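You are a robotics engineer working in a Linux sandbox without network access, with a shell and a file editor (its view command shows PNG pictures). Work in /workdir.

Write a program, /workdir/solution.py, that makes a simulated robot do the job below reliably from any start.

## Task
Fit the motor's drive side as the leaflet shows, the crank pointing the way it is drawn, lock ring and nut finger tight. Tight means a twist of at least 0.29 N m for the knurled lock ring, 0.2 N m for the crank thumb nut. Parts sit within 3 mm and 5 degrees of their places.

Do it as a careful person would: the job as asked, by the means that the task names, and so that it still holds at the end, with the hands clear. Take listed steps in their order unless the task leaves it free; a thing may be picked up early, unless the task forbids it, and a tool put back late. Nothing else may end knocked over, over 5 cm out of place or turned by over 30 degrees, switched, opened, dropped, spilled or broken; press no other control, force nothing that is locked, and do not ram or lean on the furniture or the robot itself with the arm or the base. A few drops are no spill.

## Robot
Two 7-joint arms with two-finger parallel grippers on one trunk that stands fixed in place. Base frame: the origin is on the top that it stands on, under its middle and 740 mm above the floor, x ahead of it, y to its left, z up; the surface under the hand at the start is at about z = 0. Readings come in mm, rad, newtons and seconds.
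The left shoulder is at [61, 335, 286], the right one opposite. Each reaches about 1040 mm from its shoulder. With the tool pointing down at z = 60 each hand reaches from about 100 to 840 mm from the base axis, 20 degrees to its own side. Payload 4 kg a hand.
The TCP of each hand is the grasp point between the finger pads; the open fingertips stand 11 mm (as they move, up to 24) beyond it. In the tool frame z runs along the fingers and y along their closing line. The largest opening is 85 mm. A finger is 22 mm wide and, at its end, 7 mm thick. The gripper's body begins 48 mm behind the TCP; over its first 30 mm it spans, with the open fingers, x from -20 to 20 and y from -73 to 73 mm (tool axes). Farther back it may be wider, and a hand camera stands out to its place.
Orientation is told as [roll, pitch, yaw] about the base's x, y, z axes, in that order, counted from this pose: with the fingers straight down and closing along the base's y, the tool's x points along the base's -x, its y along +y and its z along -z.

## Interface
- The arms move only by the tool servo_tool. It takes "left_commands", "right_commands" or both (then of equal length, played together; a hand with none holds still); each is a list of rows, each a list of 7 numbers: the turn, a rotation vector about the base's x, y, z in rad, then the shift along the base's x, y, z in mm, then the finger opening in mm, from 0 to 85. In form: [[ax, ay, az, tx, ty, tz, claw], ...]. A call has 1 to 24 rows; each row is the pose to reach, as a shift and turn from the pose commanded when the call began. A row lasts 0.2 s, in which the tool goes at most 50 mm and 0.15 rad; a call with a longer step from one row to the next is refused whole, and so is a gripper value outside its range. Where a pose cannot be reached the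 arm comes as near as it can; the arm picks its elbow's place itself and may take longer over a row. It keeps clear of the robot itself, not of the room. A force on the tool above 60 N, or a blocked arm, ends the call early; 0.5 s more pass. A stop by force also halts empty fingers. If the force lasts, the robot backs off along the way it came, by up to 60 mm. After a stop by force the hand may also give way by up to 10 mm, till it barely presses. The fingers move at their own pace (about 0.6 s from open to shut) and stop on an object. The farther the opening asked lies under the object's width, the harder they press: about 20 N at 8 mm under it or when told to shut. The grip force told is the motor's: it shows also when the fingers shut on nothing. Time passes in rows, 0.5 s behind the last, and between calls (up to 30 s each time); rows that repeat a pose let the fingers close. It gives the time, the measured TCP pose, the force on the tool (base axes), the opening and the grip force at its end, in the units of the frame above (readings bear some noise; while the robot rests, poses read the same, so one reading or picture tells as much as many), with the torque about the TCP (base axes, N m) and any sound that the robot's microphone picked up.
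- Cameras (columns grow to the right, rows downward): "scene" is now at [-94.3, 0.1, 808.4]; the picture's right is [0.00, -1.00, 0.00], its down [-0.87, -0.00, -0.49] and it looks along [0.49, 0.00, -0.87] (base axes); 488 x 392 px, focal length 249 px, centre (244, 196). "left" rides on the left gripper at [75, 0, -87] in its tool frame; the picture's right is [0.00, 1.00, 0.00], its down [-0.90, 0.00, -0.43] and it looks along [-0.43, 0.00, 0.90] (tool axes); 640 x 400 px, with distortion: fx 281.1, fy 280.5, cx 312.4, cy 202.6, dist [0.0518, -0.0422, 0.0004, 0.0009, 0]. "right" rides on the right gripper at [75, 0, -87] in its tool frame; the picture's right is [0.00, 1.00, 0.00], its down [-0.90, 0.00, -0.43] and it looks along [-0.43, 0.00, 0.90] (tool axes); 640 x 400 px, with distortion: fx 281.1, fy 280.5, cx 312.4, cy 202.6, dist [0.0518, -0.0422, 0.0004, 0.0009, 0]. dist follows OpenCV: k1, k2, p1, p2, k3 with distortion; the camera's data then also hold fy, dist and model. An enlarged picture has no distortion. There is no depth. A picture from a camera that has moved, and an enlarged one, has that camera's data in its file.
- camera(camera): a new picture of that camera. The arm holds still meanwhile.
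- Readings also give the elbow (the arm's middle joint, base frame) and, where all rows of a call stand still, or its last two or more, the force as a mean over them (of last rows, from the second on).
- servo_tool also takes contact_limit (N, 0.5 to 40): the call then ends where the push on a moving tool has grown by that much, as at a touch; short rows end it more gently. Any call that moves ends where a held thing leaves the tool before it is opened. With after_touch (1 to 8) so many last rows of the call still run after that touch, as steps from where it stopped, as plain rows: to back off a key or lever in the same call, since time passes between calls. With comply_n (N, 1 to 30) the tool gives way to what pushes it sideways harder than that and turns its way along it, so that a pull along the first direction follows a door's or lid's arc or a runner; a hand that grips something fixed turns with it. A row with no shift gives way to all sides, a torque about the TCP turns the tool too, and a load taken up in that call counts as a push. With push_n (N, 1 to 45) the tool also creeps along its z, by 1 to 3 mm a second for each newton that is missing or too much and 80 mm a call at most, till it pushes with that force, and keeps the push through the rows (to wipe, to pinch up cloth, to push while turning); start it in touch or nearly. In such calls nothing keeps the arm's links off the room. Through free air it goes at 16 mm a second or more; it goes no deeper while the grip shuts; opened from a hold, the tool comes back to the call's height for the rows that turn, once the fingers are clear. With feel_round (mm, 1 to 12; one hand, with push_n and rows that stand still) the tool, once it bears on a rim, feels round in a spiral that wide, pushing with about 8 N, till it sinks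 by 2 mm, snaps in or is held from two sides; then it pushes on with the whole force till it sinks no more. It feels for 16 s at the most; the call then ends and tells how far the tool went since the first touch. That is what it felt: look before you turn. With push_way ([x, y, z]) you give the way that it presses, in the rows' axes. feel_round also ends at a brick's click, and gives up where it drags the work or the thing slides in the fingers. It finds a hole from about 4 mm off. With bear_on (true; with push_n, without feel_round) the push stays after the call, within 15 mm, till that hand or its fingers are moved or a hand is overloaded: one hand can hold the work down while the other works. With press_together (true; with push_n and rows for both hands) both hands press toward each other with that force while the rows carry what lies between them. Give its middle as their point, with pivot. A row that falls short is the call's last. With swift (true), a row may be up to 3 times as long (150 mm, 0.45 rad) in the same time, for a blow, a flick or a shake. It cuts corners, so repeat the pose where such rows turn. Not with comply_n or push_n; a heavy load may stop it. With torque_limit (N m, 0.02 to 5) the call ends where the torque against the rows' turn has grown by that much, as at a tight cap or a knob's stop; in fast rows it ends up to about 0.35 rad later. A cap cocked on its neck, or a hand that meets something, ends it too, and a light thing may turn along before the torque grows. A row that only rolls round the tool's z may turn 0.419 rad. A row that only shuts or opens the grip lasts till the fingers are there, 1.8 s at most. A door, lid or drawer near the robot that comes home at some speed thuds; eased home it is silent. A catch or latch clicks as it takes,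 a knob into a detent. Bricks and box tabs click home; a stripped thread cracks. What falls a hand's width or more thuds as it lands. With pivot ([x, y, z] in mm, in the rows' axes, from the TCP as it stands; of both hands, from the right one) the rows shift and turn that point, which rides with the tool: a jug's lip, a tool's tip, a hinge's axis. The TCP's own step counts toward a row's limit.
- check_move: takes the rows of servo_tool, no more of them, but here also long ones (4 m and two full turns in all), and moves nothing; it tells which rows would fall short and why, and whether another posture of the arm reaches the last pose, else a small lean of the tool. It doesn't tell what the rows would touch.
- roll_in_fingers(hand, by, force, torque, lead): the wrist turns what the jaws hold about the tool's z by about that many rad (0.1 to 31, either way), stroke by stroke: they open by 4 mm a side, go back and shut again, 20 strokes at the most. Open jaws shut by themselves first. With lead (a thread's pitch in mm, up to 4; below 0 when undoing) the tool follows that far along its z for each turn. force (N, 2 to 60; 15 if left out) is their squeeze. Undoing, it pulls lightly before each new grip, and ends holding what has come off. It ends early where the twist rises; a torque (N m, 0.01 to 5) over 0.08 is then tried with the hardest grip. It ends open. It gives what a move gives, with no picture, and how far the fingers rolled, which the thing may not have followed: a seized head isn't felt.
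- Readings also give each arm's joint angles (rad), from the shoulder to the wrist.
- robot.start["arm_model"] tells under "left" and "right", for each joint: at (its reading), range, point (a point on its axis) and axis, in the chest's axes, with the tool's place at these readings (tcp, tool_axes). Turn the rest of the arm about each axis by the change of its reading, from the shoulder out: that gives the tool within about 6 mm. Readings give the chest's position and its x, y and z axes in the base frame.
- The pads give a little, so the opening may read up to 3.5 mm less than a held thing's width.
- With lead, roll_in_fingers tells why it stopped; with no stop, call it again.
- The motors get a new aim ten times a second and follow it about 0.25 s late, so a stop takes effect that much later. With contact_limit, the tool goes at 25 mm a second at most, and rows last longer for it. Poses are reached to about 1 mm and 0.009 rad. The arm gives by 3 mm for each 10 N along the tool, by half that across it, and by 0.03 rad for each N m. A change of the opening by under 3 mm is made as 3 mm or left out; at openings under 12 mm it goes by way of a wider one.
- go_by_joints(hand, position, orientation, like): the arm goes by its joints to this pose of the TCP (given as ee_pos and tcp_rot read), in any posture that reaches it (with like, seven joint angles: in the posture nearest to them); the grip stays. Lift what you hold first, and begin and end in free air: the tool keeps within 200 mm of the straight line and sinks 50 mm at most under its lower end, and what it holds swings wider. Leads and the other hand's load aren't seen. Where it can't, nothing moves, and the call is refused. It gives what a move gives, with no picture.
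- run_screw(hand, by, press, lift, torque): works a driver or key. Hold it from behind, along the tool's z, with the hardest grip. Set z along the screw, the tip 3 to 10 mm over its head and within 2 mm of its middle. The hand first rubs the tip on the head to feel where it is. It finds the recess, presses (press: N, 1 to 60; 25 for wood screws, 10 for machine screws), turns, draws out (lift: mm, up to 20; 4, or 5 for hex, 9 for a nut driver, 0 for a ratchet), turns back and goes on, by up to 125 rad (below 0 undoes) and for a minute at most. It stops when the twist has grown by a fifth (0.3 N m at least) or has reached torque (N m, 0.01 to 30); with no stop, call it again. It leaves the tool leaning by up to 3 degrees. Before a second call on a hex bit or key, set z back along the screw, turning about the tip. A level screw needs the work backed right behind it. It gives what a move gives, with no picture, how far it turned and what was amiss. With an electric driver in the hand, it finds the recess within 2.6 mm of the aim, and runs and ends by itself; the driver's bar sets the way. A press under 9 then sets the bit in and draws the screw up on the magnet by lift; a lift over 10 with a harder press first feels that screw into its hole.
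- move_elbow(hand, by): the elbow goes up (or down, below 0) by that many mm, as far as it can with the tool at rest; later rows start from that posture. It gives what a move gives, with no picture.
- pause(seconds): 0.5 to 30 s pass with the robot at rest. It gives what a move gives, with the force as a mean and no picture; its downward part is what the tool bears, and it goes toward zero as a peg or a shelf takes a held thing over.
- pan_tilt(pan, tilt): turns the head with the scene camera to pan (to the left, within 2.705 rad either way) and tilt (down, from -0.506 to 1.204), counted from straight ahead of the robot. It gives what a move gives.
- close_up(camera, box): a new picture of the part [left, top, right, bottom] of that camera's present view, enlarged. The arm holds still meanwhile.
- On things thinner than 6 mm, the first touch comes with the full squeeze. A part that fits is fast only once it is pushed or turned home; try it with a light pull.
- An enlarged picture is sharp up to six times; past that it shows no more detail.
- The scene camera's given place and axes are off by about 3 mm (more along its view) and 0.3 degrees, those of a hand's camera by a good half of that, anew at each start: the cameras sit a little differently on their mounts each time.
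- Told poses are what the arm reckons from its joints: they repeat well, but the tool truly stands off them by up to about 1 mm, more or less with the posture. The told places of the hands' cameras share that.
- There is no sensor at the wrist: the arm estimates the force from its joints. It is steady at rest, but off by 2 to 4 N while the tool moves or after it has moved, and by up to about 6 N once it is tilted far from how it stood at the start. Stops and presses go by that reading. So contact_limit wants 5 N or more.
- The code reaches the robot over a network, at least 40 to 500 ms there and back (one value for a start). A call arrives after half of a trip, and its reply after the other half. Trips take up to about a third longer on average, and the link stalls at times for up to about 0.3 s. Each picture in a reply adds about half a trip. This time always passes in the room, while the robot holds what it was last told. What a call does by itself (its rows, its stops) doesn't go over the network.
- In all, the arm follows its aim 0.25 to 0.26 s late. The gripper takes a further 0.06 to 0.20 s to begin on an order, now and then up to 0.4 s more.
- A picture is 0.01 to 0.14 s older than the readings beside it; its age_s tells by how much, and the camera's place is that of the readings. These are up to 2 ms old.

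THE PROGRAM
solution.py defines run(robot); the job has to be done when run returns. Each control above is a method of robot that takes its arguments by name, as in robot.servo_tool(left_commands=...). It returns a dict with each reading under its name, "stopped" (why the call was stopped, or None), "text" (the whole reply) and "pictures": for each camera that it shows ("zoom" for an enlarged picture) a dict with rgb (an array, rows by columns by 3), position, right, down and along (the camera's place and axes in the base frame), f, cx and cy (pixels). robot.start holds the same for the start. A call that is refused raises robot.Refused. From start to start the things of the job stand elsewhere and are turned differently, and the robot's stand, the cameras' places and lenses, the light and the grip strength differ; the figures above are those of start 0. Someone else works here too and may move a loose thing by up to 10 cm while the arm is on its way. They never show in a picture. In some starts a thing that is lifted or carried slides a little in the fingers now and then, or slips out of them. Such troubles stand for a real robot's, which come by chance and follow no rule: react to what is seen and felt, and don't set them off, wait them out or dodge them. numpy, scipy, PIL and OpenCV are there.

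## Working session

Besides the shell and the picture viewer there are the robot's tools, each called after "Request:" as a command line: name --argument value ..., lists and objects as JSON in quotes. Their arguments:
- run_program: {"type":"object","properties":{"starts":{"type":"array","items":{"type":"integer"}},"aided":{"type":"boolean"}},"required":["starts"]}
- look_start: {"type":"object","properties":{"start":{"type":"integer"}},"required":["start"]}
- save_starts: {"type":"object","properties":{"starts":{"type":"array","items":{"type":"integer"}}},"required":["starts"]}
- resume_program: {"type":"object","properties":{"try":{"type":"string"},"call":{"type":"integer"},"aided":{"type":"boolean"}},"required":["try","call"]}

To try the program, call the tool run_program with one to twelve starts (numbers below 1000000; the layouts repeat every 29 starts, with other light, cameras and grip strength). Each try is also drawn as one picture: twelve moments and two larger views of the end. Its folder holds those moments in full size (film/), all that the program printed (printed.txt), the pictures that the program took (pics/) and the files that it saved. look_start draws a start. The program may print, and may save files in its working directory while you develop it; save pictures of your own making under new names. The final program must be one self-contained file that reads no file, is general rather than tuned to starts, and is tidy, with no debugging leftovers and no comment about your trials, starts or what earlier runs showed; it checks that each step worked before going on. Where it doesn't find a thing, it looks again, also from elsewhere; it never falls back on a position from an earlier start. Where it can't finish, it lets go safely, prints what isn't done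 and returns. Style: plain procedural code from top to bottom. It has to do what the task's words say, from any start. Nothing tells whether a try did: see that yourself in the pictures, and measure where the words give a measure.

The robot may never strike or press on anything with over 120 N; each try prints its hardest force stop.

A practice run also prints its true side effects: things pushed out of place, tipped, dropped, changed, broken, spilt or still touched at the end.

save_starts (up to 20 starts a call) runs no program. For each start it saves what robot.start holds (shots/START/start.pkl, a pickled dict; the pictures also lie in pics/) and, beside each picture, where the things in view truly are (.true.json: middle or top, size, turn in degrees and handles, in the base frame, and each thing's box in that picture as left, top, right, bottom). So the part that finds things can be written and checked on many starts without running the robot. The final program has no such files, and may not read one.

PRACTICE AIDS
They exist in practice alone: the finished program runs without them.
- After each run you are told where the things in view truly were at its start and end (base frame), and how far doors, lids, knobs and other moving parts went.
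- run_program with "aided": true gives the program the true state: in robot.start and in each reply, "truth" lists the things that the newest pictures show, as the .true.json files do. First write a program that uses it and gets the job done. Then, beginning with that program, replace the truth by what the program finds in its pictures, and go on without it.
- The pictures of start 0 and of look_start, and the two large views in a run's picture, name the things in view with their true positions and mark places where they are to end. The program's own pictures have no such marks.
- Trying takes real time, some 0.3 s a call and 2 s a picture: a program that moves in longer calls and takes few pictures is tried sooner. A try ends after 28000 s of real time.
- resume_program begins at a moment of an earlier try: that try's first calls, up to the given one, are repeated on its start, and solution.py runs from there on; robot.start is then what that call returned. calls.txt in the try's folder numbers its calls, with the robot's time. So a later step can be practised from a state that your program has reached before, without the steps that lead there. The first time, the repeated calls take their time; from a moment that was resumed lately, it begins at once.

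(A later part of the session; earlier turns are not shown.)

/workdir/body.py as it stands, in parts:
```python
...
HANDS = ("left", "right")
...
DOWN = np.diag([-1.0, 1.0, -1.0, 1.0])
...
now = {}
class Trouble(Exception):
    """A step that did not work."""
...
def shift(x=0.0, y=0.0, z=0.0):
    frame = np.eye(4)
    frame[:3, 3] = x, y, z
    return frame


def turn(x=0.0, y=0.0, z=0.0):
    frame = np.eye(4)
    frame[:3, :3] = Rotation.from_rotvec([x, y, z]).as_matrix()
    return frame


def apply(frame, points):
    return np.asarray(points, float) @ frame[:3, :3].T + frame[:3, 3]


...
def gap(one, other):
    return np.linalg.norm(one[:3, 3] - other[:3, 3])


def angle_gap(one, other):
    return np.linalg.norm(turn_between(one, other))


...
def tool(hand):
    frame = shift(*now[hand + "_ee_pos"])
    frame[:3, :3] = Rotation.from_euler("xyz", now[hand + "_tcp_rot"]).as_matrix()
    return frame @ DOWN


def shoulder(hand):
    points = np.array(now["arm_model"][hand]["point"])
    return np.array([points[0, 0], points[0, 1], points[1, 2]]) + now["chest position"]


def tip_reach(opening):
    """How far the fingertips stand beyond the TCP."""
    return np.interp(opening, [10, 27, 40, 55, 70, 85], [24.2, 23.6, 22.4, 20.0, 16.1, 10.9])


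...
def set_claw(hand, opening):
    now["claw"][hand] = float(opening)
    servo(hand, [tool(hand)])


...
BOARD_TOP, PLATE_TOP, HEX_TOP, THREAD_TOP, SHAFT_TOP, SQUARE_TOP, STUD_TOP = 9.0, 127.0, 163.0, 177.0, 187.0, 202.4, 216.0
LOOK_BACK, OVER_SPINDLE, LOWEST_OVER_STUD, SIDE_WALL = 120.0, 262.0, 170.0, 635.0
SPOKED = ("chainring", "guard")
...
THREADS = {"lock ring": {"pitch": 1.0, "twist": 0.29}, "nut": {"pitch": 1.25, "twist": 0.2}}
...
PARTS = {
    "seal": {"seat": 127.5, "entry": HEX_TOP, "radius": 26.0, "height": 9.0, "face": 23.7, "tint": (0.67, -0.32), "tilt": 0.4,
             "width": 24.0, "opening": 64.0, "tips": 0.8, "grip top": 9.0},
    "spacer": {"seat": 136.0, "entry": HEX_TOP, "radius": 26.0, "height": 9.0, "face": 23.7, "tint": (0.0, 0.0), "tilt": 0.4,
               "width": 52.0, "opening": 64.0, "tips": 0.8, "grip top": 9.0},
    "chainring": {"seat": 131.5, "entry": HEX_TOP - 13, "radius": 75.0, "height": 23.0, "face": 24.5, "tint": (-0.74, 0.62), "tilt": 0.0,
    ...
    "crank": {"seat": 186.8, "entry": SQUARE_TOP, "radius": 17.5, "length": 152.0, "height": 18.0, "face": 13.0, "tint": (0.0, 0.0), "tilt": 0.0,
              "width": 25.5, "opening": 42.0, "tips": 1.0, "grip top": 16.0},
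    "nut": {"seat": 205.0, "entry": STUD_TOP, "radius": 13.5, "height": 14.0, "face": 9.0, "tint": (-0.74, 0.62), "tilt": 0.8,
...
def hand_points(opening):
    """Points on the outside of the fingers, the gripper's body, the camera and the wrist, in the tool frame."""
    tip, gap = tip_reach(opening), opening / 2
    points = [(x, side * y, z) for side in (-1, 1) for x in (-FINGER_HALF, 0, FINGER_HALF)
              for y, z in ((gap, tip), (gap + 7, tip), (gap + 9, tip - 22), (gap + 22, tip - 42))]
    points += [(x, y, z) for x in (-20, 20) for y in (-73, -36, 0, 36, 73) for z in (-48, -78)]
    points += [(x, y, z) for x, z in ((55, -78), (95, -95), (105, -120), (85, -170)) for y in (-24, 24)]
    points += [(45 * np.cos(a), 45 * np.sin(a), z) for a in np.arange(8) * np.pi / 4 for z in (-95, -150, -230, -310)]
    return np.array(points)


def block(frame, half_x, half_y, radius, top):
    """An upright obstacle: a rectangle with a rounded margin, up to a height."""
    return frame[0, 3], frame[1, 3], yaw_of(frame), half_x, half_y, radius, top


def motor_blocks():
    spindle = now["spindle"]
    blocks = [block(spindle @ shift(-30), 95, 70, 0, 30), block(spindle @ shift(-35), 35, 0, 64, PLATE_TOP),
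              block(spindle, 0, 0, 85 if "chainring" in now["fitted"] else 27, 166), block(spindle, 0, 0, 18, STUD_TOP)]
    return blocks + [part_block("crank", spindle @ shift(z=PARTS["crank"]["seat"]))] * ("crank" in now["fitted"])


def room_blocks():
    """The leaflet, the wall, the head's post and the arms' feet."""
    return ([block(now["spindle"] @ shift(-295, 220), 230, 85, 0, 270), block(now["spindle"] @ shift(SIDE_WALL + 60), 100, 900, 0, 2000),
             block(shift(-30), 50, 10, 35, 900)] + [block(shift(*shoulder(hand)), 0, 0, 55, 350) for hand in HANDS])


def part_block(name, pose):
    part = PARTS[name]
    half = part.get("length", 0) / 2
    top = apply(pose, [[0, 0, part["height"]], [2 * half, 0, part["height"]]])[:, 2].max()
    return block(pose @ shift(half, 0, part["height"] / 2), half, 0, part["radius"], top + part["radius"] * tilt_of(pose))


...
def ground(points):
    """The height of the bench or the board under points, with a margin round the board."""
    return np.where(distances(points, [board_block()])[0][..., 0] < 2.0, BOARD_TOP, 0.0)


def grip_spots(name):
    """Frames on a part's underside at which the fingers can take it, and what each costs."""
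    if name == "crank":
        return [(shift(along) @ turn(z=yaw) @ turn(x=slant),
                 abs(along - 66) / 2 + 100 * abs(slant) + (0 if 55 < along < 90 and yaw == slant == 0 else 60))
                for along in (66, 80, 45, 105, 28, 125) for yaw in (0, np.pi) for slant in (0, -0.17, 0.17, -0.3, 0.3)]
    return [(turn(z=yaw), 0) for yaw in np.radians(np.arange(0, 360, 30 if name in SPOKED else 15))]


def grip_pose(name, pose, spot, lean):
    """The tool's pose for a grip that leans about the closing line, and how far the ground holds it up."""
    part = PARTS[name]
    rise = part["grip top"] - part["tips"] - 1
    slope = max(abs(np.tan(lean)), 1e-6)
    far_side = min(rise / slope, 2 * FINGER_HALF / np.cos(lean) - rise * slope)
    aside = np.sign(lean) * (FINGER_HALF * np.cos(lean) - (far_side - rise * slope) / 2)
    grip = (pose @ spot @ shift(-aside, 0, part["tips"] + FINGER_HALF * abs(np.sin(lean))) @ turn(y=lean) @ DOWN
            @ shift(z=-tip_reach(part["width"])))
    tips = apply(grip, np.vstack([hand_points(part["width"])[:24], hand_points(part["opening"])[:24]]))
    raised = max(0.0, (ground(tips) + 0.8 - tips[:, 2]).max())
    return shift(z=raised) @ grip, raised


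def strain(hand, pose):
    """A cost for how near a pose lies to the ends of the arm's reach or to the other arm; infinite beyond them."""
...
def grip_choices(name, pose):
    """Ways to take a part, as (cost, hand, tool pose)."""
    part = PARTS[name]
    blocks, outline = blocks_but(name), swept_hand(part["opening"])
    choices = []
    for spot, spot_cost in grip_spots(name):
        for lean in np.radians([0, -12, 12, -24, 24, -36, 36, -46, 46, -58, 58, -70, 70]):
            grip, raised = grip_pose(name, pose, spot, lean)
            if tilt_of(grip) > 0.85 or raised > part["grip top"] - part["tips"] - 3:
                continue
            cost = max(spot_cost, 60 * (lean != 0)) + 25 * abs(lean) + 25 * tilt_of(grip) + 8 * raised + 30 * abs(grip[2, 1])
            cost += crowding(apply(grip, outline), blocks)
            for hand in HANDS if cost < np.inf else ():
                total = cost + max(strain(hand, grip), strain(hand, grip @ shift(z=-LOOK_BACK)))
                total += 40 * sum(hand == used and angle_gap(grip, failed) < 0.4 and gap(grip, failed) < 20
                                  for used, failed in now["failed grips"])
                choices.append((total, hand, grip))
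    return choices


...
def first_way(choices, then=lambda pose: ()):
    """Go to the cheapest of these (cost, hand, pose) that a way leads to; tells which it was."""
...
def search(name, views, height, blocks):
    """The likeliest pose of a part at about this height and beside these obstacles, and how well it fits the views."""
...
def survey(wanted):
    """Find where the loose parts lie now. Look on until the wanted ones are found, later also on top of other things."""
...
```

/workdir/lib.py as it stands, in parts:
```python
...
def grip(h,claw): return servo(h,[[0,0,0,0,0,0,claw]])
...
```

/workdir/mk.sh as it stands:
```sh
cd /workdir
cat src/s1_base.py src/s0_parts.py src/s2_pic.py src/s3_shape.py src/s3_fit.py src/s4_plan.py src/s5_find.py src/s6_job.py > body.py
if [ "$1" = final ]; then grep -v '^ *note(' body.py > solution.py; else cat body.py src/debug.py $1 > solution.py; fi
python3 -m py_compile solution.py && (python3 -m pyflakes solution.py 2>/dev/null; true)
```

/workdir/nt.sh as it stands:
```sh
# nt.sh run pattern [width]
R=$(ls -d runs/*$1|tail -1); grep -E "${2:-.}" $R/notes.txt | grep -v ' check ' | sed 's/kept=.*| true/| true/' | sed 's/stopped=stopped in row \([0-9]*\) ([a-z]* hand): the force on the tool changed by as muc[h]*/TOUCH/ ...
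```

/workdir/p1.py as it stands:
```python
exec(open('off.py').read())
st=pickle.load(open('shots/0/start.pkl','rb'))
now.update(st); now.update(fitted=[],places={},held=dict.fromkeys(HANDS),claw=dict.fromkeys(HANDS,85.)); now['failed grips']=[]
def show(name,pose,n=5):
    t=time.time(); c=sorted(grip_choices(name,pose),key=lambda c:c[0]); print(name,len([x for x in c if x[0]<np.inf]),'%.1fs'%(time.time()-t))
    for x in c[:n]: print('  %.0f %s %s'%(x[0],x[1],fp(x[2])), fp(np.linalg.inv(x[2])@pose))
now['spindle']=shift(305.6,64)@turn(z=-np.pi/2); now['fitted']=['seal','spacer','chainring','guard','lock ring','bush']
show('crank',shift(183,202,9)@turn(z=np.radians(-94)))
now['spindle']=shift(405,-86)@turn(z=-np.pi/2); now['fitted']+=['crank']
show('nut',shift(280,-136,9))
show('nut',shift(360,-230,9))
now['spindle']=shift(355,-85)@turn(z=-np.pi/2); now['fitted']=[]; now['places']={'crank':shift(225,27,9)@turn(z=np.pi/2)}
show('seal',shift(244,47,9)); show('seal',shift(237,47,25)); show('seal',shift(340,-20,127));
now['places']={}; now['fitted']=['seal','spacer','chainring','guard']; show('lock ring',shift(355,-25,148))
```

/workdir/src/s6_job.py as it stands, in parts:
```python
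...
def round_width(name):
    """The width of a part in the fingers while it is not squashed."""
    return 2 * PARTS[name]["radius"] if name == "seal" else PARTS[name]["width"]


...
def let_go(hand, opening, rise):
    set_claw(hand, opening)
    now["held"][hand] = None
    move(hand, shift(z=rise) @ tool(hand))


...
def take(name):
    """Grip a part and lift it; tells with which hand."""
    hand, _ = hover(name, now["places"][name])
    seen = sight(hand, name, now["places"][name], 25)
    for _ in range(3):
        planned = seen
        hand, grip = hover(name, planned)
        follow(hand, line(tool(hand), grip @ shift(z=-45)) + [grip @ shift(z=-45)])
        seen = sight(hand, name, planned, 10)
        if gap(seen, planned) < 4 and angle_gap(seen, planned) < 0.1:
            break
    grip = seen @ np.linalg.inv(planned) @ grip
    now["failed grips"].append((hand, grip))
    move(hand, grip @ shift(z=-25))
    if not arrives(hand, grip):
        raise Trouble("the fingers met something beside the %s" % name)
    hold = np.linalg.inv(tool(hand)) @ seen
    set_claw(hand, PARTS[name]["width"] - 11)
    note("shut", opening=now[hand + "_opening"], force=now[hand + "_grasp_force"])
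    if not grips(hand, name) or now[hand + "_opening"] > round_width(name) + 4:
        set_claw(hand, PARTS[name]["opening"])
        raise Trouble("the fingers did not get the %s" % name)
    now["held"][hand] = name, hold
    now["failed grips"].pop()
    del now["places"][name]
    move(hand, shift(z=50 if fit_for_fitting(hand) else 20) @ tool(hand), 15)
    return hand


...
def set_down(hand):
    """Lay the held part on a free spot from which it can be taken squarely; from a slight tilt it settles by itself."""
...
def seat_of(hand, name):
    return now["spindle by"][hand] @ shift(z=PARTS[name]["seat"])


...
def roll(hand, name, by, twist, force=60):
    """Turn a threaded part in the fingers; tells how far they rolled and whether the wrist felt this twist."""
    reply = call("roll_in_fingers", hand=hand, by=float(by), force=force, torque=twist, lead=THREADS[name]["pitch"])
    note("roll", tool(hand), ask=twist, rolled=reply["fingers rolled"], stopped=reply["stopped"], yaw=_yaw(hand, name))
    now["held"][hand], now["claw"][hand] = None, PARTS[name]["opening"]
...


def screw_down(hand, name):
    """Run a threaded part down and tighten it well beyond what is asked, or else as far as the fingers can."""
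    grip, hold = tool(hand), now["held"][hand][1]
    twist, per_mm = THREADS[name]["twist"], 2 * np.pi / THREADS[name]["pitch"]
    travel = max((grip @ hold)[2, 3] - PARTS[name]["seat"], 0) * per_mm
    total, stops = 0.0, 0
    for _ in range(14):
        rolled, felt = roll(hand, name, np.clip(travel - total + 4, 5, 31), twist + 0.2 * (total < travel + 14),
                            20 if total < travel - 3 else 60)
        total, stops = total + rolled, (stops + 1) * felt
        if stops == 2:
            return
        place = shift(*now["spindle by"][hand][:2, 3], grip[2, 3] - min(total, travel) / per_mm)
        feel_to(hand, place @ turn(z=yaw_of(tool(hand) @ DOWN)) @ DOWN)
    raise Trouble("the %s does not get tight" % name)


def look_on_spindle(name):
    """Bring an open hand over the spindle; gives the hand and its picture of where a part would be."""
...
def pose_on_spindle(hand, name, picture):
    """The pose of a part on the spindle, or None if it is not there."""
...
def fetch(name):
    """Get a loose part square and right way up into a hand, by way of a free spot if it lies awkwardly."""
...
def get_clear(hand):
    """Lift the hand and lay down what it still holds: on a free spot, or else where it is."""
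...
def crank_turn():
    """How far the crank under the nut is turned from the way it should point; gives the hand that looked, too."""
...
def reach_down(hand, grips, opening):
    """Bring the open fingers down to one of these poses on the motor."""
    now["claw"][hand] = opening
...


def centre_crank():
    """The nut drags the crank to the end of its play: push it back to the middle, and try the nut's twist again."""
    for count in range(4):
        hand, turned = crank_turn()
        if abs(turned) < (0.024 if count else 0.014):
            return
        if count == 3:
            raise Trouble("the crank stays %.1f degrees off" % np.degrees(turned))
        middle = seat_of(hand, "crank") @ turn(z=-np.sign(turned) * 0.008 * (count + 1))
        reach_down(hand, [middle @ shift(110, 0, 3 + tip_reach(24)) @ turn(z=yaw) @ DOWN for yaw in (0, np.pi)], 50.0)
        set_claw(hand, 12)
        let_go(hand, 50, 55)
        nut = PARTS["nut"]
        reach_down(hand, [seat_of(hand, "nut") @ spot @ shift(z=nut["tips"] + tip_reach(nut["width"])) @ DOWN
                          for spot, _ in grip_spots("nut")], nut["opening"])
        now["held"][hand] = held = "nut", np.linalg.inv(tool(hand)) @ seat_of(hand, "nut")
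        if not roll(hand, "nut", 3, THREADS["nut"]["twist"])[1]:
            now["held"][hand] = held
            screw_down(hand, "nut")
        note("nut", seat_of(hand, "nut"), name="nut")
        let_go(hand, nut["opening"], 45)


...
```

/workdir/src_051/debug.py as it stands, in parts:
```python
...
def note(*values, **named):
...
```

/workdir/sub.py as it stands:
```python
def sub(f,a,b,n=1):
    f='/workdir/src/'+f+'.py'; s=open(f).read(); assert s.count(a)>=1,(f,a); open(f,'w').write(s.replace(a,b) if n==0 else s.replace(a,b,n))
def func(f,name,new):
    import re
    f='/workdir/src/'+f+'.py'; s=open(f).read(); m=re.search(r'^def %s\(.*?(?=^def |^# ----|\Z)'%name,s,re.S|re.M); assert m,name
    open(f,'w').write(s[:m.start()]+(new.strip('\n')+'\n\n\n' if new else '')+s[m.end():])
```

View /workdir/pics/a.png

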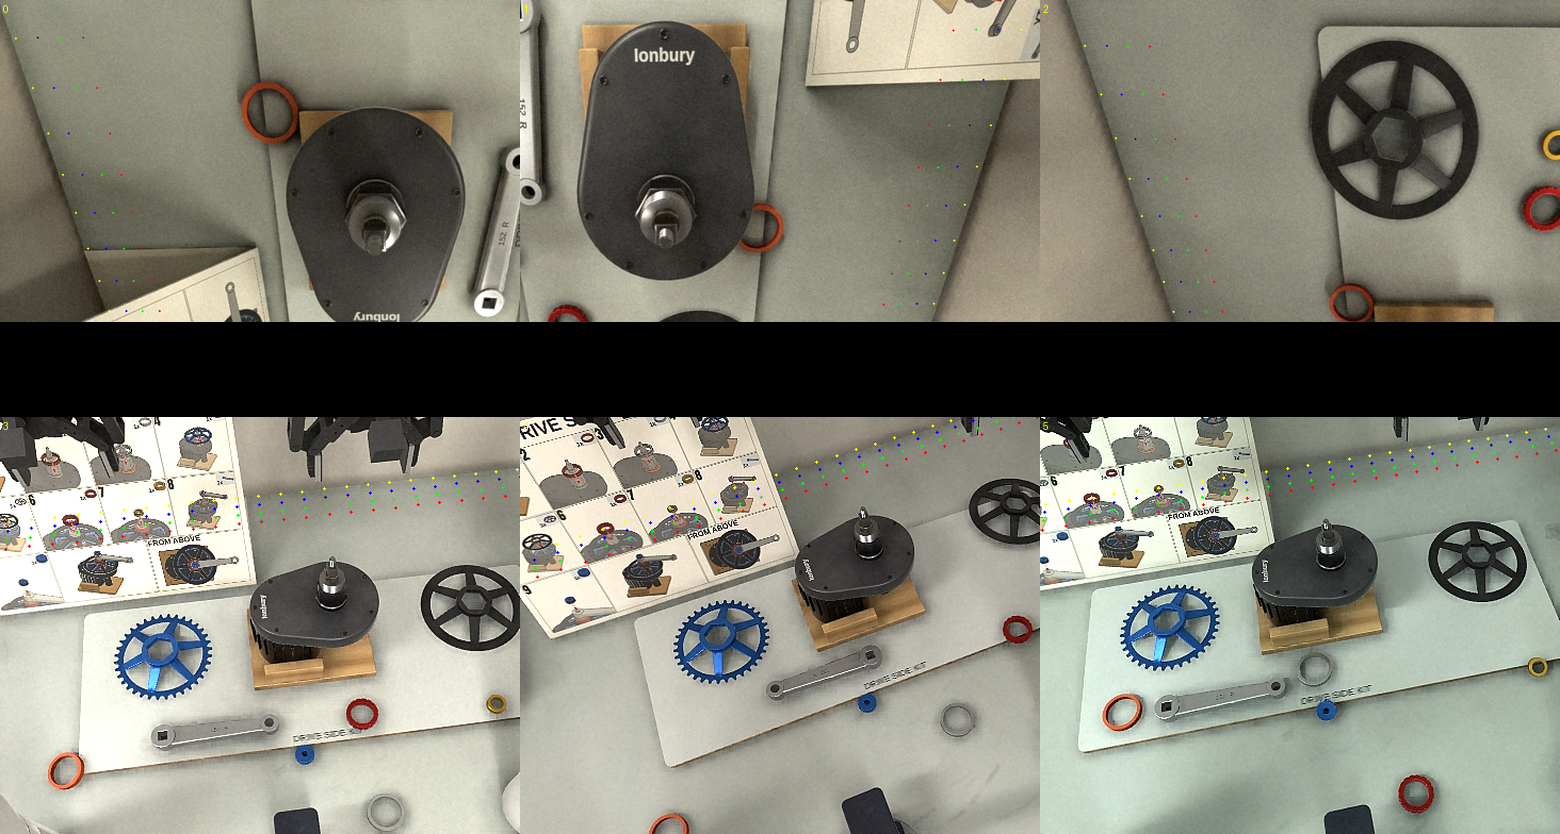

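```bash
cd /workdir && cat > e1.py <<'E'
from sub import *
sub('s0_parts','LOOK_BACK, OVER_SPINDLE, LOWEST_OVER_STUD, SIDE_WALL = 120.0, 262.0, 170.0, 635.0','LOOK_BACK, OVER_SPINDLE, LOWEST_OVER_STUD, SIDE_WALL, BACK_WALL = 120.0, 262.0, 170.0, 635.0, 305.0')
sub('s0_parts','"width": 25.5, "opening": 42.0','"width": 25.5, "opening": 39.0')
sub('s4_plan','''    points += [(45 * np.cos(a), 45 * np.sin(a), z) for a in np.arange(8) * np.pi / 4 for z in (-95, -150, -230, -310)]''',
'''    points += [(52 * np.cos(a), 52 * np.sin(a), z) for a in np.arange(12) * np.pi / 6 for z in (-80, -150, -230, -320)]''')
func('s4_plan','motor_blocks','''def motor_blocks():
    spindle = now["spindle"]
    blocks = [block(spindle @ shift(-30), 95, 70, 0, 30), block(spindle @ shift(-70), 50, 68, 0, 48),
              block(spindle, 0, 0, 85 if "chainring" in now["fitted"] else 27, 166), block(spindle, 0, 0, 18, STUD_TOP)]
    blocks += [block(spindle @ shift(-back), 0, 0, 66.5 - back / 8, PLATE_TOP) for back in (0, 21, 42, 63)]
    return blocks + [part_block("crank", spindle @ shift(z=PARTS["crank"]["seat"]))] * ("crank" in now["fitted"])
''')
func('s4_plan','room_blocks','''def room_blocks():
    """The leaflet, the two walls, the head's post and the arms' feet."""
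    spindle = now["spindle"]
    return ([block(spindle @ shift(-295, 220), 230, 85, 0, 270), block(spindle @ shift(SIDE_WALL + 60), 100, 900, 0, 2000),
             block(spindle @ shift(0, BACK_WALL + 100), 1200, 100, 0, 2000), block(shift(-30), 50, 10, 35, 900)]
            + [block(shift(*shoulder(hand)), 0, 0, 55, 350) for hand in HANDS])
''')
sub('s4_plan','(shift(along) @ turn(z=yaw) @ turn(x=slant),','(shift(along, 0, 7) @ turn(z=yaw) @ turn(x=slant) @ shift(z=-7),')
sub('s4_plan','''    tips = apply(grip, np.vstack([hand_points(part["width"])[:24], hand_points(part["opening"])[:24]]))
    raised = max(0.0, (ground(tips) + 0.8 - tips[:, 2]).max())''','''    shut, spread = (apply(grip, hand_points(part[state])[:24]) for state in ("width", "opening"))
    raised = max(0.0, (ground(shut) + 0.8 - shut[:, 2]).max(), (ground(spread) - 1.0 - spread[:, 2]).max())''')
sub('s4_plan','''                total += 40 * sum(hand == used and angle_gap(grip, failed) < 0.4 and gap(grip, failed) < 20
                                  for used, failed in now["failed grips"])''','''                total += sum(25 * (grip[:3, 2] @ failed[:3, 2] > 0.99) + 25 * (hand == used and angle_gap(grip, failed) < 0.4)
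                             for used, failed in now["failed grips"] if gap(grip, failed) < 15)''')
sub('s6_job','> round_width(name) + 4:','> round_width(name) + 6:')
sub('s6_job','total, stops = total + rolled, (stops + 1) * felt\n        if stops == 2:','total, stops = total + rolled, stops + felt\n        if stops >= (2 if total < travel + 35 else 1) and felt:')
func('s6_job','centre_crank','''def centre_crank():
    """The nut drags the crank to the end of its play: push it back to the middle, and try the nut's twist again."""
    nut, pushes, felt = PARTS["nut"], 0, True
    for _ in range(7):
        hand, turned = crank_turn()
        if abs(turned) > (0.024 if pushes else 0.014):
            pushes += 1
            middle = seat_of(hand, "crank") @ turn(z=-np.sign(turned) * 0.008 * min(pushes, 3))
            reach_down(hand, [middle @ shift(110, 0, 3 + tip_reach(24)) @ turn(z=yaw) @ DOWN for yaw in (0, np.pi)], 50.0)
            set_claw(hand, 12)
            let_go(hand, 50, 55)
        elif felt:
            return
        reach_down(hand, [seat_of(hand, "nut") @ spot @ shift(z=nut["tips"] + tip_reach(nut["width"])) @ DOWN
                          for spot, _ in grip_spots("nut")], nut["opening"])
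        now["held"][hand] = "nut", np.linalg.inv(tool(hand)) @ seat_of(hand, "nut")
        _, felt = roll(hand, "nut", 3, THREADS["nut"]["twist"])
        note("nut", seat_of(hand, "nut"), name="nut")
        let_go(hand, nut["opening"], 45)
    raise Trouble("the crank is not centred under a tight nut")
''')
E
python3 e1.py; sh mk.sh; python3 p1.py 2>&1 | cut -c1-140
```

```text
crank 12 0.3s
  180 right [176.9 157.3 36.5] tilt(-0.7 -9.7) yaw -94.0 [45.0 -1.7 27.6] tilt(9.7 -0.0) yaw 0.0
  188 right [178.1 174.3 36.5] tilt(-0.7 -9.7) yaw -94.0 [28.0 -1.7 27.6] tilt(9.7 -0.0) yaw 0.0
  197 right [177.6 171.9 38.2] tilt(11.4 -10.4) yaw -93.0 [23.7 -1.7 35.0] tilt(9.8 -11.9) yaw 1.0
  208 right [175.3 138.8 38.2] tilt(-12.7 -8.7) yaw -95.0 [68.3 -1.7 15.5] tilt(9.8 11.9) yaw -1.0
  211 right [174.7 157.5 38.2] tilt(-1.2 -17.1) yaw -94.0 [45.0 -3.7 29.5] tilt(17.2 -0.0) yaw -0.0
nut 34 0.1s
  82 left [276.7 -136.0 37.3] tilt(0.0 -12.0) yaw 0.0 [2.7 0.0 28.4] tilt(0.0 12.0) yaw 0.0
  83 left [276.9 -136.8 37.3] tilt(3.1 -11.6) yaw 15.0 [2.7 0.0 28.4] tilt(-0.0 12.0) yaw 15.0
  85 left [277.2 -137.6 37.3] tilt(6.0 -10.4) yaw 30.0 [2.7 0.0 28.4] tilt(0.0 12.0) yaw 30.0
  86 left [277.7 -138.3 37.3] tilt(8.5 -8.5) yaw 45.0 [2.7 0.0 28.4] tilt(-0.0 12.0) yaw 45.0
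  88 left [278.4 -138.8 37.3] tilt(10.4 -6.0) yaw 60.0 [2.7 0.0 28.4] tilt(0.0 12.0) yaw 60.0
nut 10 0.1s
  138 left [353.1 -231.8 38.0] tilt(6.2 -23.2) yaw 15.0 [5.3 0.0 29.4] tilt(0.0 24.0) yaw 15.0
  148 left [351.8 -230.0 37.5] tilt(0.0 -36.0) yaw 0.0 [10.1 0.0 27.9] tilt(0.0 36.0) yaw 0.0
  152 left [351.8 -230.0 37.5] tilt(-0.0 -36.0) yaw 180.0 [-10.1 0.0 27.9] tilt(0.0 -36.0) yaw 180.0
  191 left [353.8 -233.6 38.0] tilt(12.0 -20.8) yaw 30.0 [5.3 0.0 29.4] tilt(0.0 24.0) yaw 30.0
  194 left [352.9 -230.0 38.0] tilt(0.0 -24.0) yaw 0.0 [5.3 0.0 29.4] tilt(0.0 24.0) yaw 0.0
seal 125 0.2s
  179 left [244.0 47.0 33.5] tilt(0.0 -0.0) yaw 90.0 [0.0 0.0 24.5] tilt(0.0 -0.0) yaw 90.0
  179 right [244.0 47.0 33.5] tilt(0.0 -0.0) yaw -90.0 [0.0 0.0 24.5] tilt(0.0 -0.0) yaw -90.0
  198 left [244.0 47.0 33.5] tilt(0.0 -0.0) yaw -90.0 [0.0 0.0 24.5] tilt(0.0 -0.0) yaw -90.0
  201 right [244.0 47.0 33.5] tilt(0.0 -0.0) yaw 90.0 [0.0 0.0 24.5] tilt(0.0 -0.0) yaw 90.0
  227 right [244.0 47.0 33.5] tilt(0.0 -0.0) yaw -75.0 [0.0 0.0 24.5] tilt(0.0 -0.0) yaw -75.0
seal 161 0.2s
  63 left [237.0 47.0 49.5] tilt(0.0 -0.0) yaw 15.0 [0.0 0.0 24.5] tilt(0.0 -0.0) yaw 15.0
  63 left [237.0 47.0 49.5] tilt(0.0 -0.0) yaw 30.0 [0.0 0.0 24.5] tilt(0.0 -0.0) yaw 30.0
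  63 right [237.0 47.0 49.5] tilt(0.0 -0.0) yaw -15.0 [0.0 0.0 24.5] tilt(0.0 -0.0) yaw -15.0
  63 right [237.0 47.0 49.5] tilt(0.0 -0.0) yaw -30.0 [0.0 -0.0 24.5] tilt(0.0 -0.0) yaw -30.0
  64 left [237.0 47.0 49.5] tilt(0.0 -0.0) yaw 60.0 [0.0 0.0 24.5] tilt(0.0 -0.0) yaw 60.0
seal 166 0.2s
  42 right [340.0 -20.0 151.5] tilt(0.0 -0.0) yaw -30.0 [0.0 0.0 24.5] tilt(0.0 -0.0) yaw -30.0
  42 right [340.0 -20.0 151.5] tilt(0.0 -0.0) yaw -45.0 [0.0 0.0 24.5] tilt(0.0 -0.0) yaw -45.0
  42 right [340.0 -20.0 151.5] tilt(0.0 -0.0) yaw -60.0 [0.0 0.0 24.5] tilt(0.0 -0.0) yaw -60.0
  42 right [340.0 -20.0 151.5] tilt(0.0 -0.0) yaw -75.0 [0.0 0.0 24.5] tilt(0.0 -0.0) yaw -75.0
  43 right [340.0 -20.0 151.5] tilt(0.0 -0.0) yaw -90.0 [0.0 0.0 24.5] tilt(0.0 -0.0) yaw -90.0
lock ring 232 0.2s
  300 right [355.0 -25.0 170.9] tilt(0.0 -0.0) yaw -30.0 [0.0 0.0 22.9] tilt(0.0 -0.0) yaw -30.0
  300 right [355.0 -25.0 170.9] tilt(0.0 -0.0) yaw -45.0 [0.0 0.0 22.9] tilt(0.0 -0.0) yaw -45.0
  301 right [355.0 -25.0 170.9] tilt(0.0 -0.0) yaw -60.0 [0.0 0.0 22.9] tilt(0.0 -0.0) yaw -60.0
  301 right [355.0 -25.0 170.9] tilt(0.0 -0.0) yaw -75.0 [0.0 0.0 22.9] tilt(0.0 -0.0) yaw -75.0
  301 right [355.0 -25.0 170.9] tilt(0.0 -0.0) yaw -90.0 [0.0 0.0 22.9] tilt(0.0 -0.0) yaw -90.0
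```

```bash
cd /workdir && cat > t8.py <<'E'
WHICH='052_start67'
def test(hand):
    survey(PARTS)
    for name in ('crank','seal'):
        for k in range(4):
            try:
                hand=fetch(name)
                note('FETCHED')
                set_down(hand); get_clear(hand)
                break
            except Trouble as t:
                note('TROUBLE %s'%t)
                for h in HANDS: get_clear(h)
E
python3 rs.py t8.py 052_start67
```

```text
(no output)
```

Request:
resume_program --try "runs/052_start67" --call 29 --aided true

```text
start 67: the program ran to its end; ended at 191 s after 88 calls; force stops 0; side effects: none; picture: runs/053_start67/film.png
truly, at the start (base frame, mm): dust seal middle [177.0, 342.0, 14.0], turned 2.0 degrees; chainring spacer middle [118.0, -22.0, 9.0], turned 113.0 degrees; dished chainring middle [315.0, 325.0, 21.0], turned -78.0 degrees; chain guard middle [343.0, -177.0, 20.0], turned 79.0 degrees; short crank middle [175.0, 127.0, 18.0], turned -94.0 degrees; knurled lock ring middle [188.0, -109.0, 15.0], turned 76.0 degrees; crank thumb nut middle [94.0, -114.0, 7.0], turned -158.0 degrees; cradled motor middle [305.0, 94.0, 113.0], turned -90.0 degrees; motor leaflet middle [528.0, 354.0, 133.0], turned -89.0 degrees; drive kit board middle [275.0, 90.0, 5.0], turned -90.0 degrees
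truly, at the end (base frame, mm): dust seal middle [249.0, -55.0, 14.0], turned 5.0 degrees; chainring spacer middle [118.0, -22.0, 9.0], turned 113.0 degrees; dished chainring middle [315.0, 325.0, 21.0], turned -78.0 degrees; chain guard middle [343.0, -177.0, 20.0], turned 79.0 degrees; spindle bush middle [185.0, -172.0, 14.0], turned -74.0 degrees; short crank middle [460.0, -38.0, 9.0], turned -90.0 degrees; knurled lock ring middle [188.0, -109.0, 15.0], turned 76.0 degrees; crank thumb nut middle [94.0, -114.0, 7.0], turned -158.0 degrees; cradled motor middle [305.0, 94.0, 113.0], turned -90.0 degrees; drive kit board middle [275.0, 90.0, 5.0], turned -90.0 degrees
END fitted 0 t 191 real 376 cpu 23
```

```bash
cd /workdir && sh nt.sh 053_start67 "." 150 | tail -n +9 | sed 's/force=\[.*//; s/tilt(\([^)]*\))/(\1)/'
```

```text
78 #1 hover right [150.3 135.5 154.7] (-0.6 -9.7) yaw -93.6 best=151.14 lean=9.74 elbow=-103.18 
78 #2 sight crank [184.6 199.7 4.8] (-2.5 -10.6) yaw -94.7 0.54  | true [175.0, 127.0, 18.0] t0 y-94.0 err [ 1.7 -0.6 -2.2]
80 #2 hover right [152.6 140.2 154.9] (-2.5 -10.6) yaw -94.7 best=110.40 lean=10.84 elbow=-101.47 
82 #3 sight crank [181.2 199.7 5.3] (-1.4 -0.7) yaw -94.5 0.52  | true [175.0, 127.0, 18.0] t0 y-94.0 err [ 0.3 -0.8 -2. ]
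85 #3 hover right [152.3 136.3 154.7] (-0.7 -9.7) yaw -94.4 best=149.91 lean=9.74 elbow=-103.84 
87 #4 sight crank [181.4 200.0 5.9] (-1.1 -0.4) yaw -94.5 0.54  | true [175.0, 127.0, 18.0] t0 y-94.0 err [ 0.5 -0.6 -1.8]
90 #4 feel_to short=0.64 stopped= 
92 #4 shut opening=28.00 force=31.80 
102 #4 set down [456.6 -31.9 47.4] (0.1 -9.7) yaw -89.7 choices=77 
104 #4 feel_to short=5.44 TOUCH 
108 #4 hover right [460.7 -31.5 144.7] (0.0 -0.0) yaw -90.1 best=5.13 lean=0.00 elbow=-112.19 
108 #5 sight crank [460.9 34.3 -2.3] (-0.9 -0.3) yaw -90.3 0.61  | true [461.0, -39.0, 9.0] t0 y-91.0 err [-0.5 -0.6 -1.1]
111 #5 hover right [460.5 -31.5 144.7] (0.0 -0.0) yaw -90.3 best=4.80 lean=0.00 elbow=-111.83 
113 #6 sight crank [460.8 34.1 -1.0] (-0.3 0.2) yaw -90.3 0.56  | true [461.0, -39.0, 9.0] t0 y-91.0 err [-0.6 -0.8 -0.6]
117 #6 feel_to short=0.41 stopped= 
118 #6 shut opening=26.80 force=32.40 
120 #7 hold crank [460.4 34.3 49.5] (0.0 0.6) yaw -90.4 0.35 | true [460.0, -39.0, 59.0] t0 y-90.0 err [ 0.  -0.7 -0.5]
120 #7 FETCHED 
124 #7 set down [460.0 -31.1 44.8] (0.2 -0.5) yaw -89.8 choices=74 
126 #7 feel_to short=2.88 TOUCH 
130 #7 feel_to short=1.19 stopped= 
140 #7 hover left [240.9 302.2 132.5] (18.0 31.2) yaw 150.0 best=99.77 lean=36.00 elbow=35.68 
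140 #8 sight seal [177.1 342.6 9.1] (-0.1 -0.3) yaw 0.0 0.78  | true [177.0, 342.0, 14.0] t0 y2.0 err [ 0.1  0.6 -0.4]
142 #8 hover left [244.4 303.7 132.5] (18.0 31.2) yaw 150.0 best=97.52 lean=36.00 elbow=35.37 
144 #9 sight seal [176.8 342.5 9.0] (0.0 -0.2) yaw -0.0 0.74  | true [177.0, 342.0, 14.0] t0 y2.0 err [-0.2  0.5 -0.5]
148 #9 feel_to short=0.20 stopped= 
150 #9 shut opening=24.40 force=31.90 
161 #9 set down [191.8 -32.0 56.2] (33.2 8.9) yaw 105.0 choices=91 
162 #9 feel_to short=3.05 TOUCH 
169 #9 hover left [190.1 -25.6 153.5] (0.0 -0.0) yaw 30.0 best=9.26 lean=0.00 elbow=41.92 
169 #10 sight seal [189.8 -25.1 9.5] (-0.1 -0.1) yaw 0.0 0.77  | true [190.0, -25.0, 14.0] t0 y-41.0 err [-0.2 -0.1 -0. ]
171 #10 hover left [190.0 -25.0 153.5] (-0.0 -0.0) yaw 30.0 best=6.27 lean=0.00 elbow=41.82 
173 #11 sight seal [189.8 -25.1 10.0] (-0.3 0.1) yaw -0.0 0.77  | true [190.0, -25.0, 14.0] t0 y-41.0 err [-0.2 -0.1  0.5]
176 #11 feel_to short=0.57 stopped= 
179 #11 shut opening=24.40 force=29.60 
181 #11 FETCHED 
184 #11 set down [250.1 -55.1 54.0] (-0.1 0.3) yaw 74.7 choices=80 
186 #11 feel_to short=3.70 TOUCH 
191 #11 feel_to short=0.33 stopped= 
```

```bash
cd /workdir && for d in runs/04[34]_start* runs/052_start*; do python3 - $d <<'E'
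import sys,re
d=sys.argv[1]
try: L=open(d+'/notes.txt').read().splitlines()
except Exception: sys.exit()
for i,l in enumerate(L):
    if 'TROUBLE' in l and ('left the tool' in l or 'slipped' in l or 'not to be seen in' in l):
        name=None
        for m in L[:i][::-1]:
            r=re.search(r' sight ([a-z ]+) \[',m)
            if r: name=r[1]; break
        last=[m for m in L[:i] if re.search(r' (shut|hold|lowered|set down|feel_to|again)',m)][-1].split()
        nxt=[m for m in L[i:] if re.search(r'(sight|on spindle|hold) '+name,m) and '| true' in m]
        print(d[5:],l.split()[0],name,'after',last[2],'+%ds'%(int(l.split()[0])-int(last[0])),re.search(r'true (.*) y',nxt[0])[1] if nxt else None, 'ONSP' if nxt and 'on spindle' in nxt[0] else '')
E
done
```

```text
043_start11 468 bush after hold +5s [351.0, -388.0, 14.0] t0 
043_start13 69 seal after shut +4s [252.0, 348.0, 11.0] t15 
043_start13 144 seal after feel_to +0s [410.0, -36.0, 184.0] t49 ONSP
043_start13 215 chainring after shut +1s [432.0, 304.0, 21.0] t0 
043_start13 284 guard after hold +2s [434.0, -257.0, 20.0] t0 
043_start15 190 chainring after shut +2s [416.0, 327.0, 21.0] t0 
043_start17 91 seal after shut +5s None 
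043_start18 102 seal after feel_to +0s [410.0, -87.0, 169.0] t38 ONSP
043_start18 624 crank after shut +2s [225.0, 39.0, 16.0] t9 
043_start2 97 seal after feel_to +0s [409.0, -39.0, 169.0] t36 ONSP
043_start2 522 crank after hold +0s [137.0, -55.0, 9.0] t0 
043_start6 236 seal after shut +6s [388.0, 431.0, 5.0] t180 
043_start8 98 seal after feel_to +0s [405.0, -35.0, 132.0] t0 ONSP
044_start13 166 chainring after feel_to +0s [405.0, -35.0, 143.0] t0 ONSP
044_start25 84 seal after feel_to +0s [406.0, -34.0, 158.0] t21 ONSP
044_start6 68 seal after shut +1s [250.0, 334.0, 12.0] t18 
044_start6 464 bush after shut +7s [377.0, -403.0, 5.0] t0 
044_start9 124 seal after feel_to +0s [305.0, 65.0, 132.0] t0 ONSP
044_start9 492 crank after shut +9s [562.0, -163.0, 8.0] t179 
052_start28 108 seal after feel_to +0s [355.0, 15.0, 132.0] t0 ONSP
052_start28 576 bush after hold +3s [313.0, -181.0, 14.0] t0 
052_start45 120 seal after feel_to +0s [406.0, -134.0, 159.0] t21 ONSP
052_start59 196 guard after hold +3s [496.0, -234.0, 20.0] t0 
052_start60 101 seal after feel_to +0s [405.0, -33.0, 159.0] t22 ONSP
052_start64 112 seal after feel_to +0s [407.0, -34.0, 159.0] t22 ONSP
```

```bash
cd /workdir && cat > t8.py <<'E'
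WHICH='052_start67'
def test(hand):
    survey(PARTS)
    for name,spot in (('bush',(-65,5,160)),('lock ring',(-62,0,160)),('nut',(120,-40,250))):
        try:
            hand=fetch(name)
            pose=now['spindle']@shift(*spot)
            first_way([(strain(hand,pose@s@np.linalg.inv(now['held'][hand][1])),hand,pose@s@np.linalg.inv(now['held'][hand][1])) for s,_ in grip_spots(name)])
            let_go(hand,85,90); note('DROPPED')
        except Trouble as t: note('TROUBLE0 %s'%t); continue
        for k in range(4):
            try:
                for h in HANDS: get_clear(h)
                if name not in now['places']:
                    hand, picture = look_on_spindle(name)
                    note('onsp',pose_on_spindle(hand, name, picture) is not None)
                hand=fetch(name)
                note('FETCHED')
                set_down(hand); get_clear(hand)
                break
            except Trouble as t:
                note('TROUBLE %s'%t)
E
python3 rs.py t8.py 052_start67
```

```text
(no output)
```

Request:
resume_program --try "runs/052_start67" --call 29 --aided true

```text
start 67: the program ran to its end; ended at 280 s after 150 calls; force stops 0; side effects: none; picture: runs/054_start67/film.png
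truly, at the start (base frame, mm): dust seal middle [177.0, 342.0, 14.0], turned 2.0 degrees; chainring spacer middle [118.0, -22.0, 9.0], turned 113.0 degrees; dished chainring middle [315.0, 325.0, 21.0], turned -78.0 degrees; chain guard middle [343.0, -177.0, 20.0], turned 79.0 degrees; short crank middle [175.0, 127.0, 18.0], turned -94.0 degrees; knurled lock ring middle [188.0, -109.0, 15.0], turned 76.0 degrees; crank thumb nut middle [94.0, -114.0, 7.0], turned -158.0 degrees; cradled motor middle [305.0, 94.0, 113.0], turned -90.0 degrees; motor leaflet middle [528.0, 354.0, 133.0], turned -89.0 degrees; drive kit board middle [275.0, 90.0, 5.0], turned -90.0 degrees
truly, at the end (base frame, mm): dust seal middle [177.0, 342.0, 14.0], turned 2.0 degrees; chainring spacer middle [118.0, -22.0, 9.0], turned 113.0 degrees; dished chainring middle [315.0, 325.0, 21.0], turned -78.0 degrees; chain guard middle [343.0, -177.0, 20.0], turned 79.0 degrees; spindle bush middle [191.0, -27.0, 14.0], turned -73.0 degrees; short crank middle [175.0, 127.0, 18.0], turned -94.0 degrees; knurled lock ring middle [191.0, -26.0, 15.0], turned 76.0 degrees; crank thumb nut middle [220.0, -115.0, 16.0], turned -159.0 degrees; drive kit board middle [275.0, 90.0, 5.0], turned -90.0 degrees; cradled motor middle [305.0, 94.0, 113.0], turned -90.0 degrees
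END fitted 0 t 280 real 453 cpu 55
```

```bash
cd /workdir && sh nt.sh 054_start67 "." 150 | tail -n +9 | sed 's/force=\[.*//; s/tilt(\([^)]*\))/(\1)/' | grep -v "feel_to\|survey \(chainring\|guard\|seal\|crank\|spacer\)" | cut -c1-135
```

```text
70 #1 hover left [183.8 -174.1 153.3] (0.0 -0.0) yaw 90.0 best=40.67 lean=0.00 elbow=82.11 
70 #2 sight bush [184.8 -172.2 10.6] (0.5 0.1) yaw 0.0 0.75  | true [185.0, -172.0, 14.0] t0 y-74.0 err [-0.2 -0.2  1.1]
73 #2 hover left [184.9 -171.7 153.3] (0.0 0.0) yaw 90.0 best=38.68 lean=0.00 elbow=83.04 
74 #3 sight bush [185.0 -171.2 8.5] (-0.1 0.3) yaw -0.0 0.78  | true [185.0, -172.0, 14.0] t0 y-74.0 err [-0.   0.8 -1. ]
79 #3 shut opening=28.00 force=31.70 
81 #4 hold bush [184.9 -171.1 58.6] (-0.4 -0.5) yaw 0.1 0.76 | true [185.0, -172.0, 63.0] t0 y-74.0 err [-0.1  1.   0.1]
91 #4 DROPPED 
93 #5 on spindle bush None 0.00 home=0.31 
93 #5 onsp False 
98 #7 survey lock ring [189.7 -112.0 1.0] (-4.0 -12.5) yaw -0.4 0.76 count=0  | true [188.0, -109.0, 15.0] t0 y76.0 err [ 0.5 -2.7 -8.6
98 #7 survey nut [94.5 -118.5 3.5] (-12.3 -15.6) yaw 0.4 0.77 count=0  | true [94.0, -114.0, 7.0] t0 y-158.0 err [-1.4 -3.1  3.1]
98 #7 survey bush None 0.00 count=0 
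98 #9 survey bush None 0.00 count=1 
98 #11 survey bush None 0.00 count=2 
114 #13 survey bush [310.1 137.3 117.7] (23.6 -1.0) yaw -0.1 0.71 count=3  | true [310.0, 128.0, 132.0] t0 y-73.0 err [ -0.    7.5 -10.
118 #13 hover left [310.0 135.5 261.6] (0.0 -0.0) yaw 90.0 best=214.36 lean=0.00 elbow=22.39 
118 #14 sight bush [309.9 128.7 127.7] (0.7 -0.1) yaw -0.0 0.64  | true [310.0, 128.0, 132.0] t0 y-73.0 err [-0.1  0.7  0.2]
120 #14 hover left [309.7 127.0 272.0] (0.7 -0.1) yaw 90.0 best=89.23 lean=0.68 elbow=23.40 
122 #15 sight bush [310.2 129.3 126.3] (-0.6 0.3) yaw -0.0 0.64  | true [310.0, 128.0, 132.0] t0 y-73.0 err [ 0.2  1.3 -1.2]
126 #15 shut opening=28.00 force=31.60 
128 #16 hold bush [309.8 129.3 176.5] (-0.5 -0.2) yaw 0.0 0.73 | true [310.0, 129.0, 181.0] t0 y-73.0 err [-0.2  0.3 -0. ]
128 #16 FETCHED 
134 #16 set down [190.4 -25.2 53.3] (-0.1 0.2) yaw 90.1 choices=335 
143 #16 hover left [188.5 -111.7 151.9] (0.0 -0.0) yaw 105.0 best=6.06 lean=0.00 elbow=78.22 
143 #17 sight lock ring [187.9 -109.1 10.4] (0.8 0.1) yaw -0.0 0.56  | true [188.0, -109.0, 15.0] t0 y76.0 err [-0.1 -0.2  0.9]
145 #17 hover left [187.8 -108.6 151.9] (0.0 -0.0) yaw 105.0 best=4.25 lean=0.00 elbow=77.42 
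147 #18 sight lock ring [188.0 -108.6 9.6] (0.2 0.0) yaw -0.0 0.58  | true [188.0, -109.0, 15.0] t0 y76.0 err [-0.   0.4  0.1]
152 #18 shut opening=46.40 force=29.60 
154 #19 hold lock ring [188.6 -108.9 59.9] (0.2 0.1) yaw 0.0 0.63 | true [189.0, -109.0, 65.0] t0 y76.0 err [-0.4  0.1  0.4]
162 #19 DROPPED 
164 #20 on spindle lock ring None 0.00 home=0.15 
164 #20 onsp False 
170 #22 survey lock ring None 0.00 count=0 
170 #22 survey nut [94.5 -118.5 3.2] (-12.2 -15.7) yaw 0.5 0.77 count=0  | true [94.0, -114.0, 7.0] t0 y-158.0 err [-1.3 -3.1  2.7]
170 #22 survey bush [188.8 -28.3 8.5] (-0.4 -11.8) yaw 0.0 0.71 count=0  | true [191.0, -27.0, 14.0] t0 y-73.0 err [-3.1 -1.3 -1.1]
170 #24 survey lock ring None 0.00 count=1 
170 #26 survey lock ring None 0.00 count=2 
188 #28 survey lock ring [303.8 126.4 128.5] (-1.0 0.2) yaw 0.0 0.62 count=3  | true [304.0, 127.0, 132.0] t0 y77.0 err [-0.2 -0.6  2. 
191 #28 hover left [303.8 126.4 271.3] (0.0 -0.0) yaw 90.0 best=54.66 lean=0.00 elbow=19.86 
191 #29 sight lock ring [304.2 126.9 128.2] (0.1 0.0) yaw -0.0 0.52  | true [304.0, 127.0, 132.0] t0 y77.0 err [ 0.2 -0.2  1.7]
193 #29 hover left [304.3 126.6 271.1] (0.1 0.0) yaw 90.0 best=58.10 lean=0.12 elbow=19.89 
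195 #30 sight lock ring [304.2 126.8 127.8] (-0.0 -0.0) yaw 0.0 0.56  | true [304.0, 127.0, 132.0] t0 y77.0 err [ 0.2 -0.2  1.3]
200 #30 shut opening=46.40 force=31.80 
201 #31 hold lock ring [304.1 127.3 177.8] (0.4 -0.2) yaw 0.6 0.63 | true [304.0, 127.0, 183.0] t0 y77.0 err [0.  0.3 0.3]
201 #31 FETCHED 
207 #31 set down [190.3 -25.5 52.1] (-0.5 0.4) yaw 89.8 choices=273 
216 #31 hover left [92.7 -117.1 146.5] (0.0 -0.0) yaw 90.0 best=23.94 lean=0.00 elbow=82.37 
216 #32 sight nut [94.0 -115.5 4.4] (-0.4 -0.2) yaw -0.0 0.57  | true [94.0, -114.0, 7.0] t0 y-158.0 err [-0.  -1.5  4.4]
219 #32 hover left [94.0 -113.9 146.5] (-0.0 -0.0) yaw 90.0 best=22.11 lean=0.00 elbow=82.59 
220 #33 sight nut [94.2 -115.5 2.8] (-0.1 -0.0) yaw -0.0 0.57  | true [94.0, -114.0, 7.0] t0 y-158.0 err [ 0.2 -1.5  2.8]
225 #33 shut opening=27.60 force=31.60 
227 #34 hold nut [93.9 -113.9 50.3] (-0.9 -0.3) yaw 0.1 0.55 | true [94.0, -114.0, 57.0] t1 y-158.0 err [-0.2  0.2  0.3]
233 #34 DROPPED 
236 #35 on spindle nut None 0.00 home=0.07 
236 #35 onsp False 
241 #37 survey lock ring [192.3 -27.4 2.3] (1.9 -16.8) yaw 0.2 0.62 count=0  | true [191.0, -26.0, 15.0] t0 y76.0 err [-0.3 -1.6 -7.4]
241 #37 survey nut [270.0 -57.1 7.4] (-0.4 -27.9) yaw -0.1 0.73 count=0  | true [266.0, -56.0, 16.0] t0 y-159.0 err [ 0.7 -1.  -2.4]
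241 #37 survey bush None 0.00 count=0 
259 #37 hover left [266.7 -57.0 155.5] (0.0 -0.0) yaw 90.0 best=10.40 lean=0.00 elbow=75.07 
259 #38 sight nut [266.1 -57.3 14.5] (0.6 0.0) yaw -0.0 0.56  | true [266.0, -56.0, 16.0] t0 y-159.0 err [ 0.1 -1.4  5.5]
262 #38 hover left [266.0 -55.2 155.5] (-0.0 -0.0) yaw 90.0 best=10.81 lean=0.00 elbow=75.72 
263 #39 sight nut [265.9 -56.1 10.7] (0.1 -0.1) yaw 0.0 0.62  | true [266.0, -56.0, 16.0] t0 y-159.0 err [-0.1 -0.1  1.7]
268 #39 shut opening=27.60 force=30.30 
270 #40 hold nut [266.0 -55.4 59.5] (-0.2 -0.1) yaw 0.1 0.59 | true [266.0, -56.0, 66.0] t0 y-159.0 err [0.  0.7 0.5]
270 #40 FETCHED 
274 #40 set down [220.3 -115.2 55.2] (-0.3 0.1) yaw 90.0 choices=360 
```

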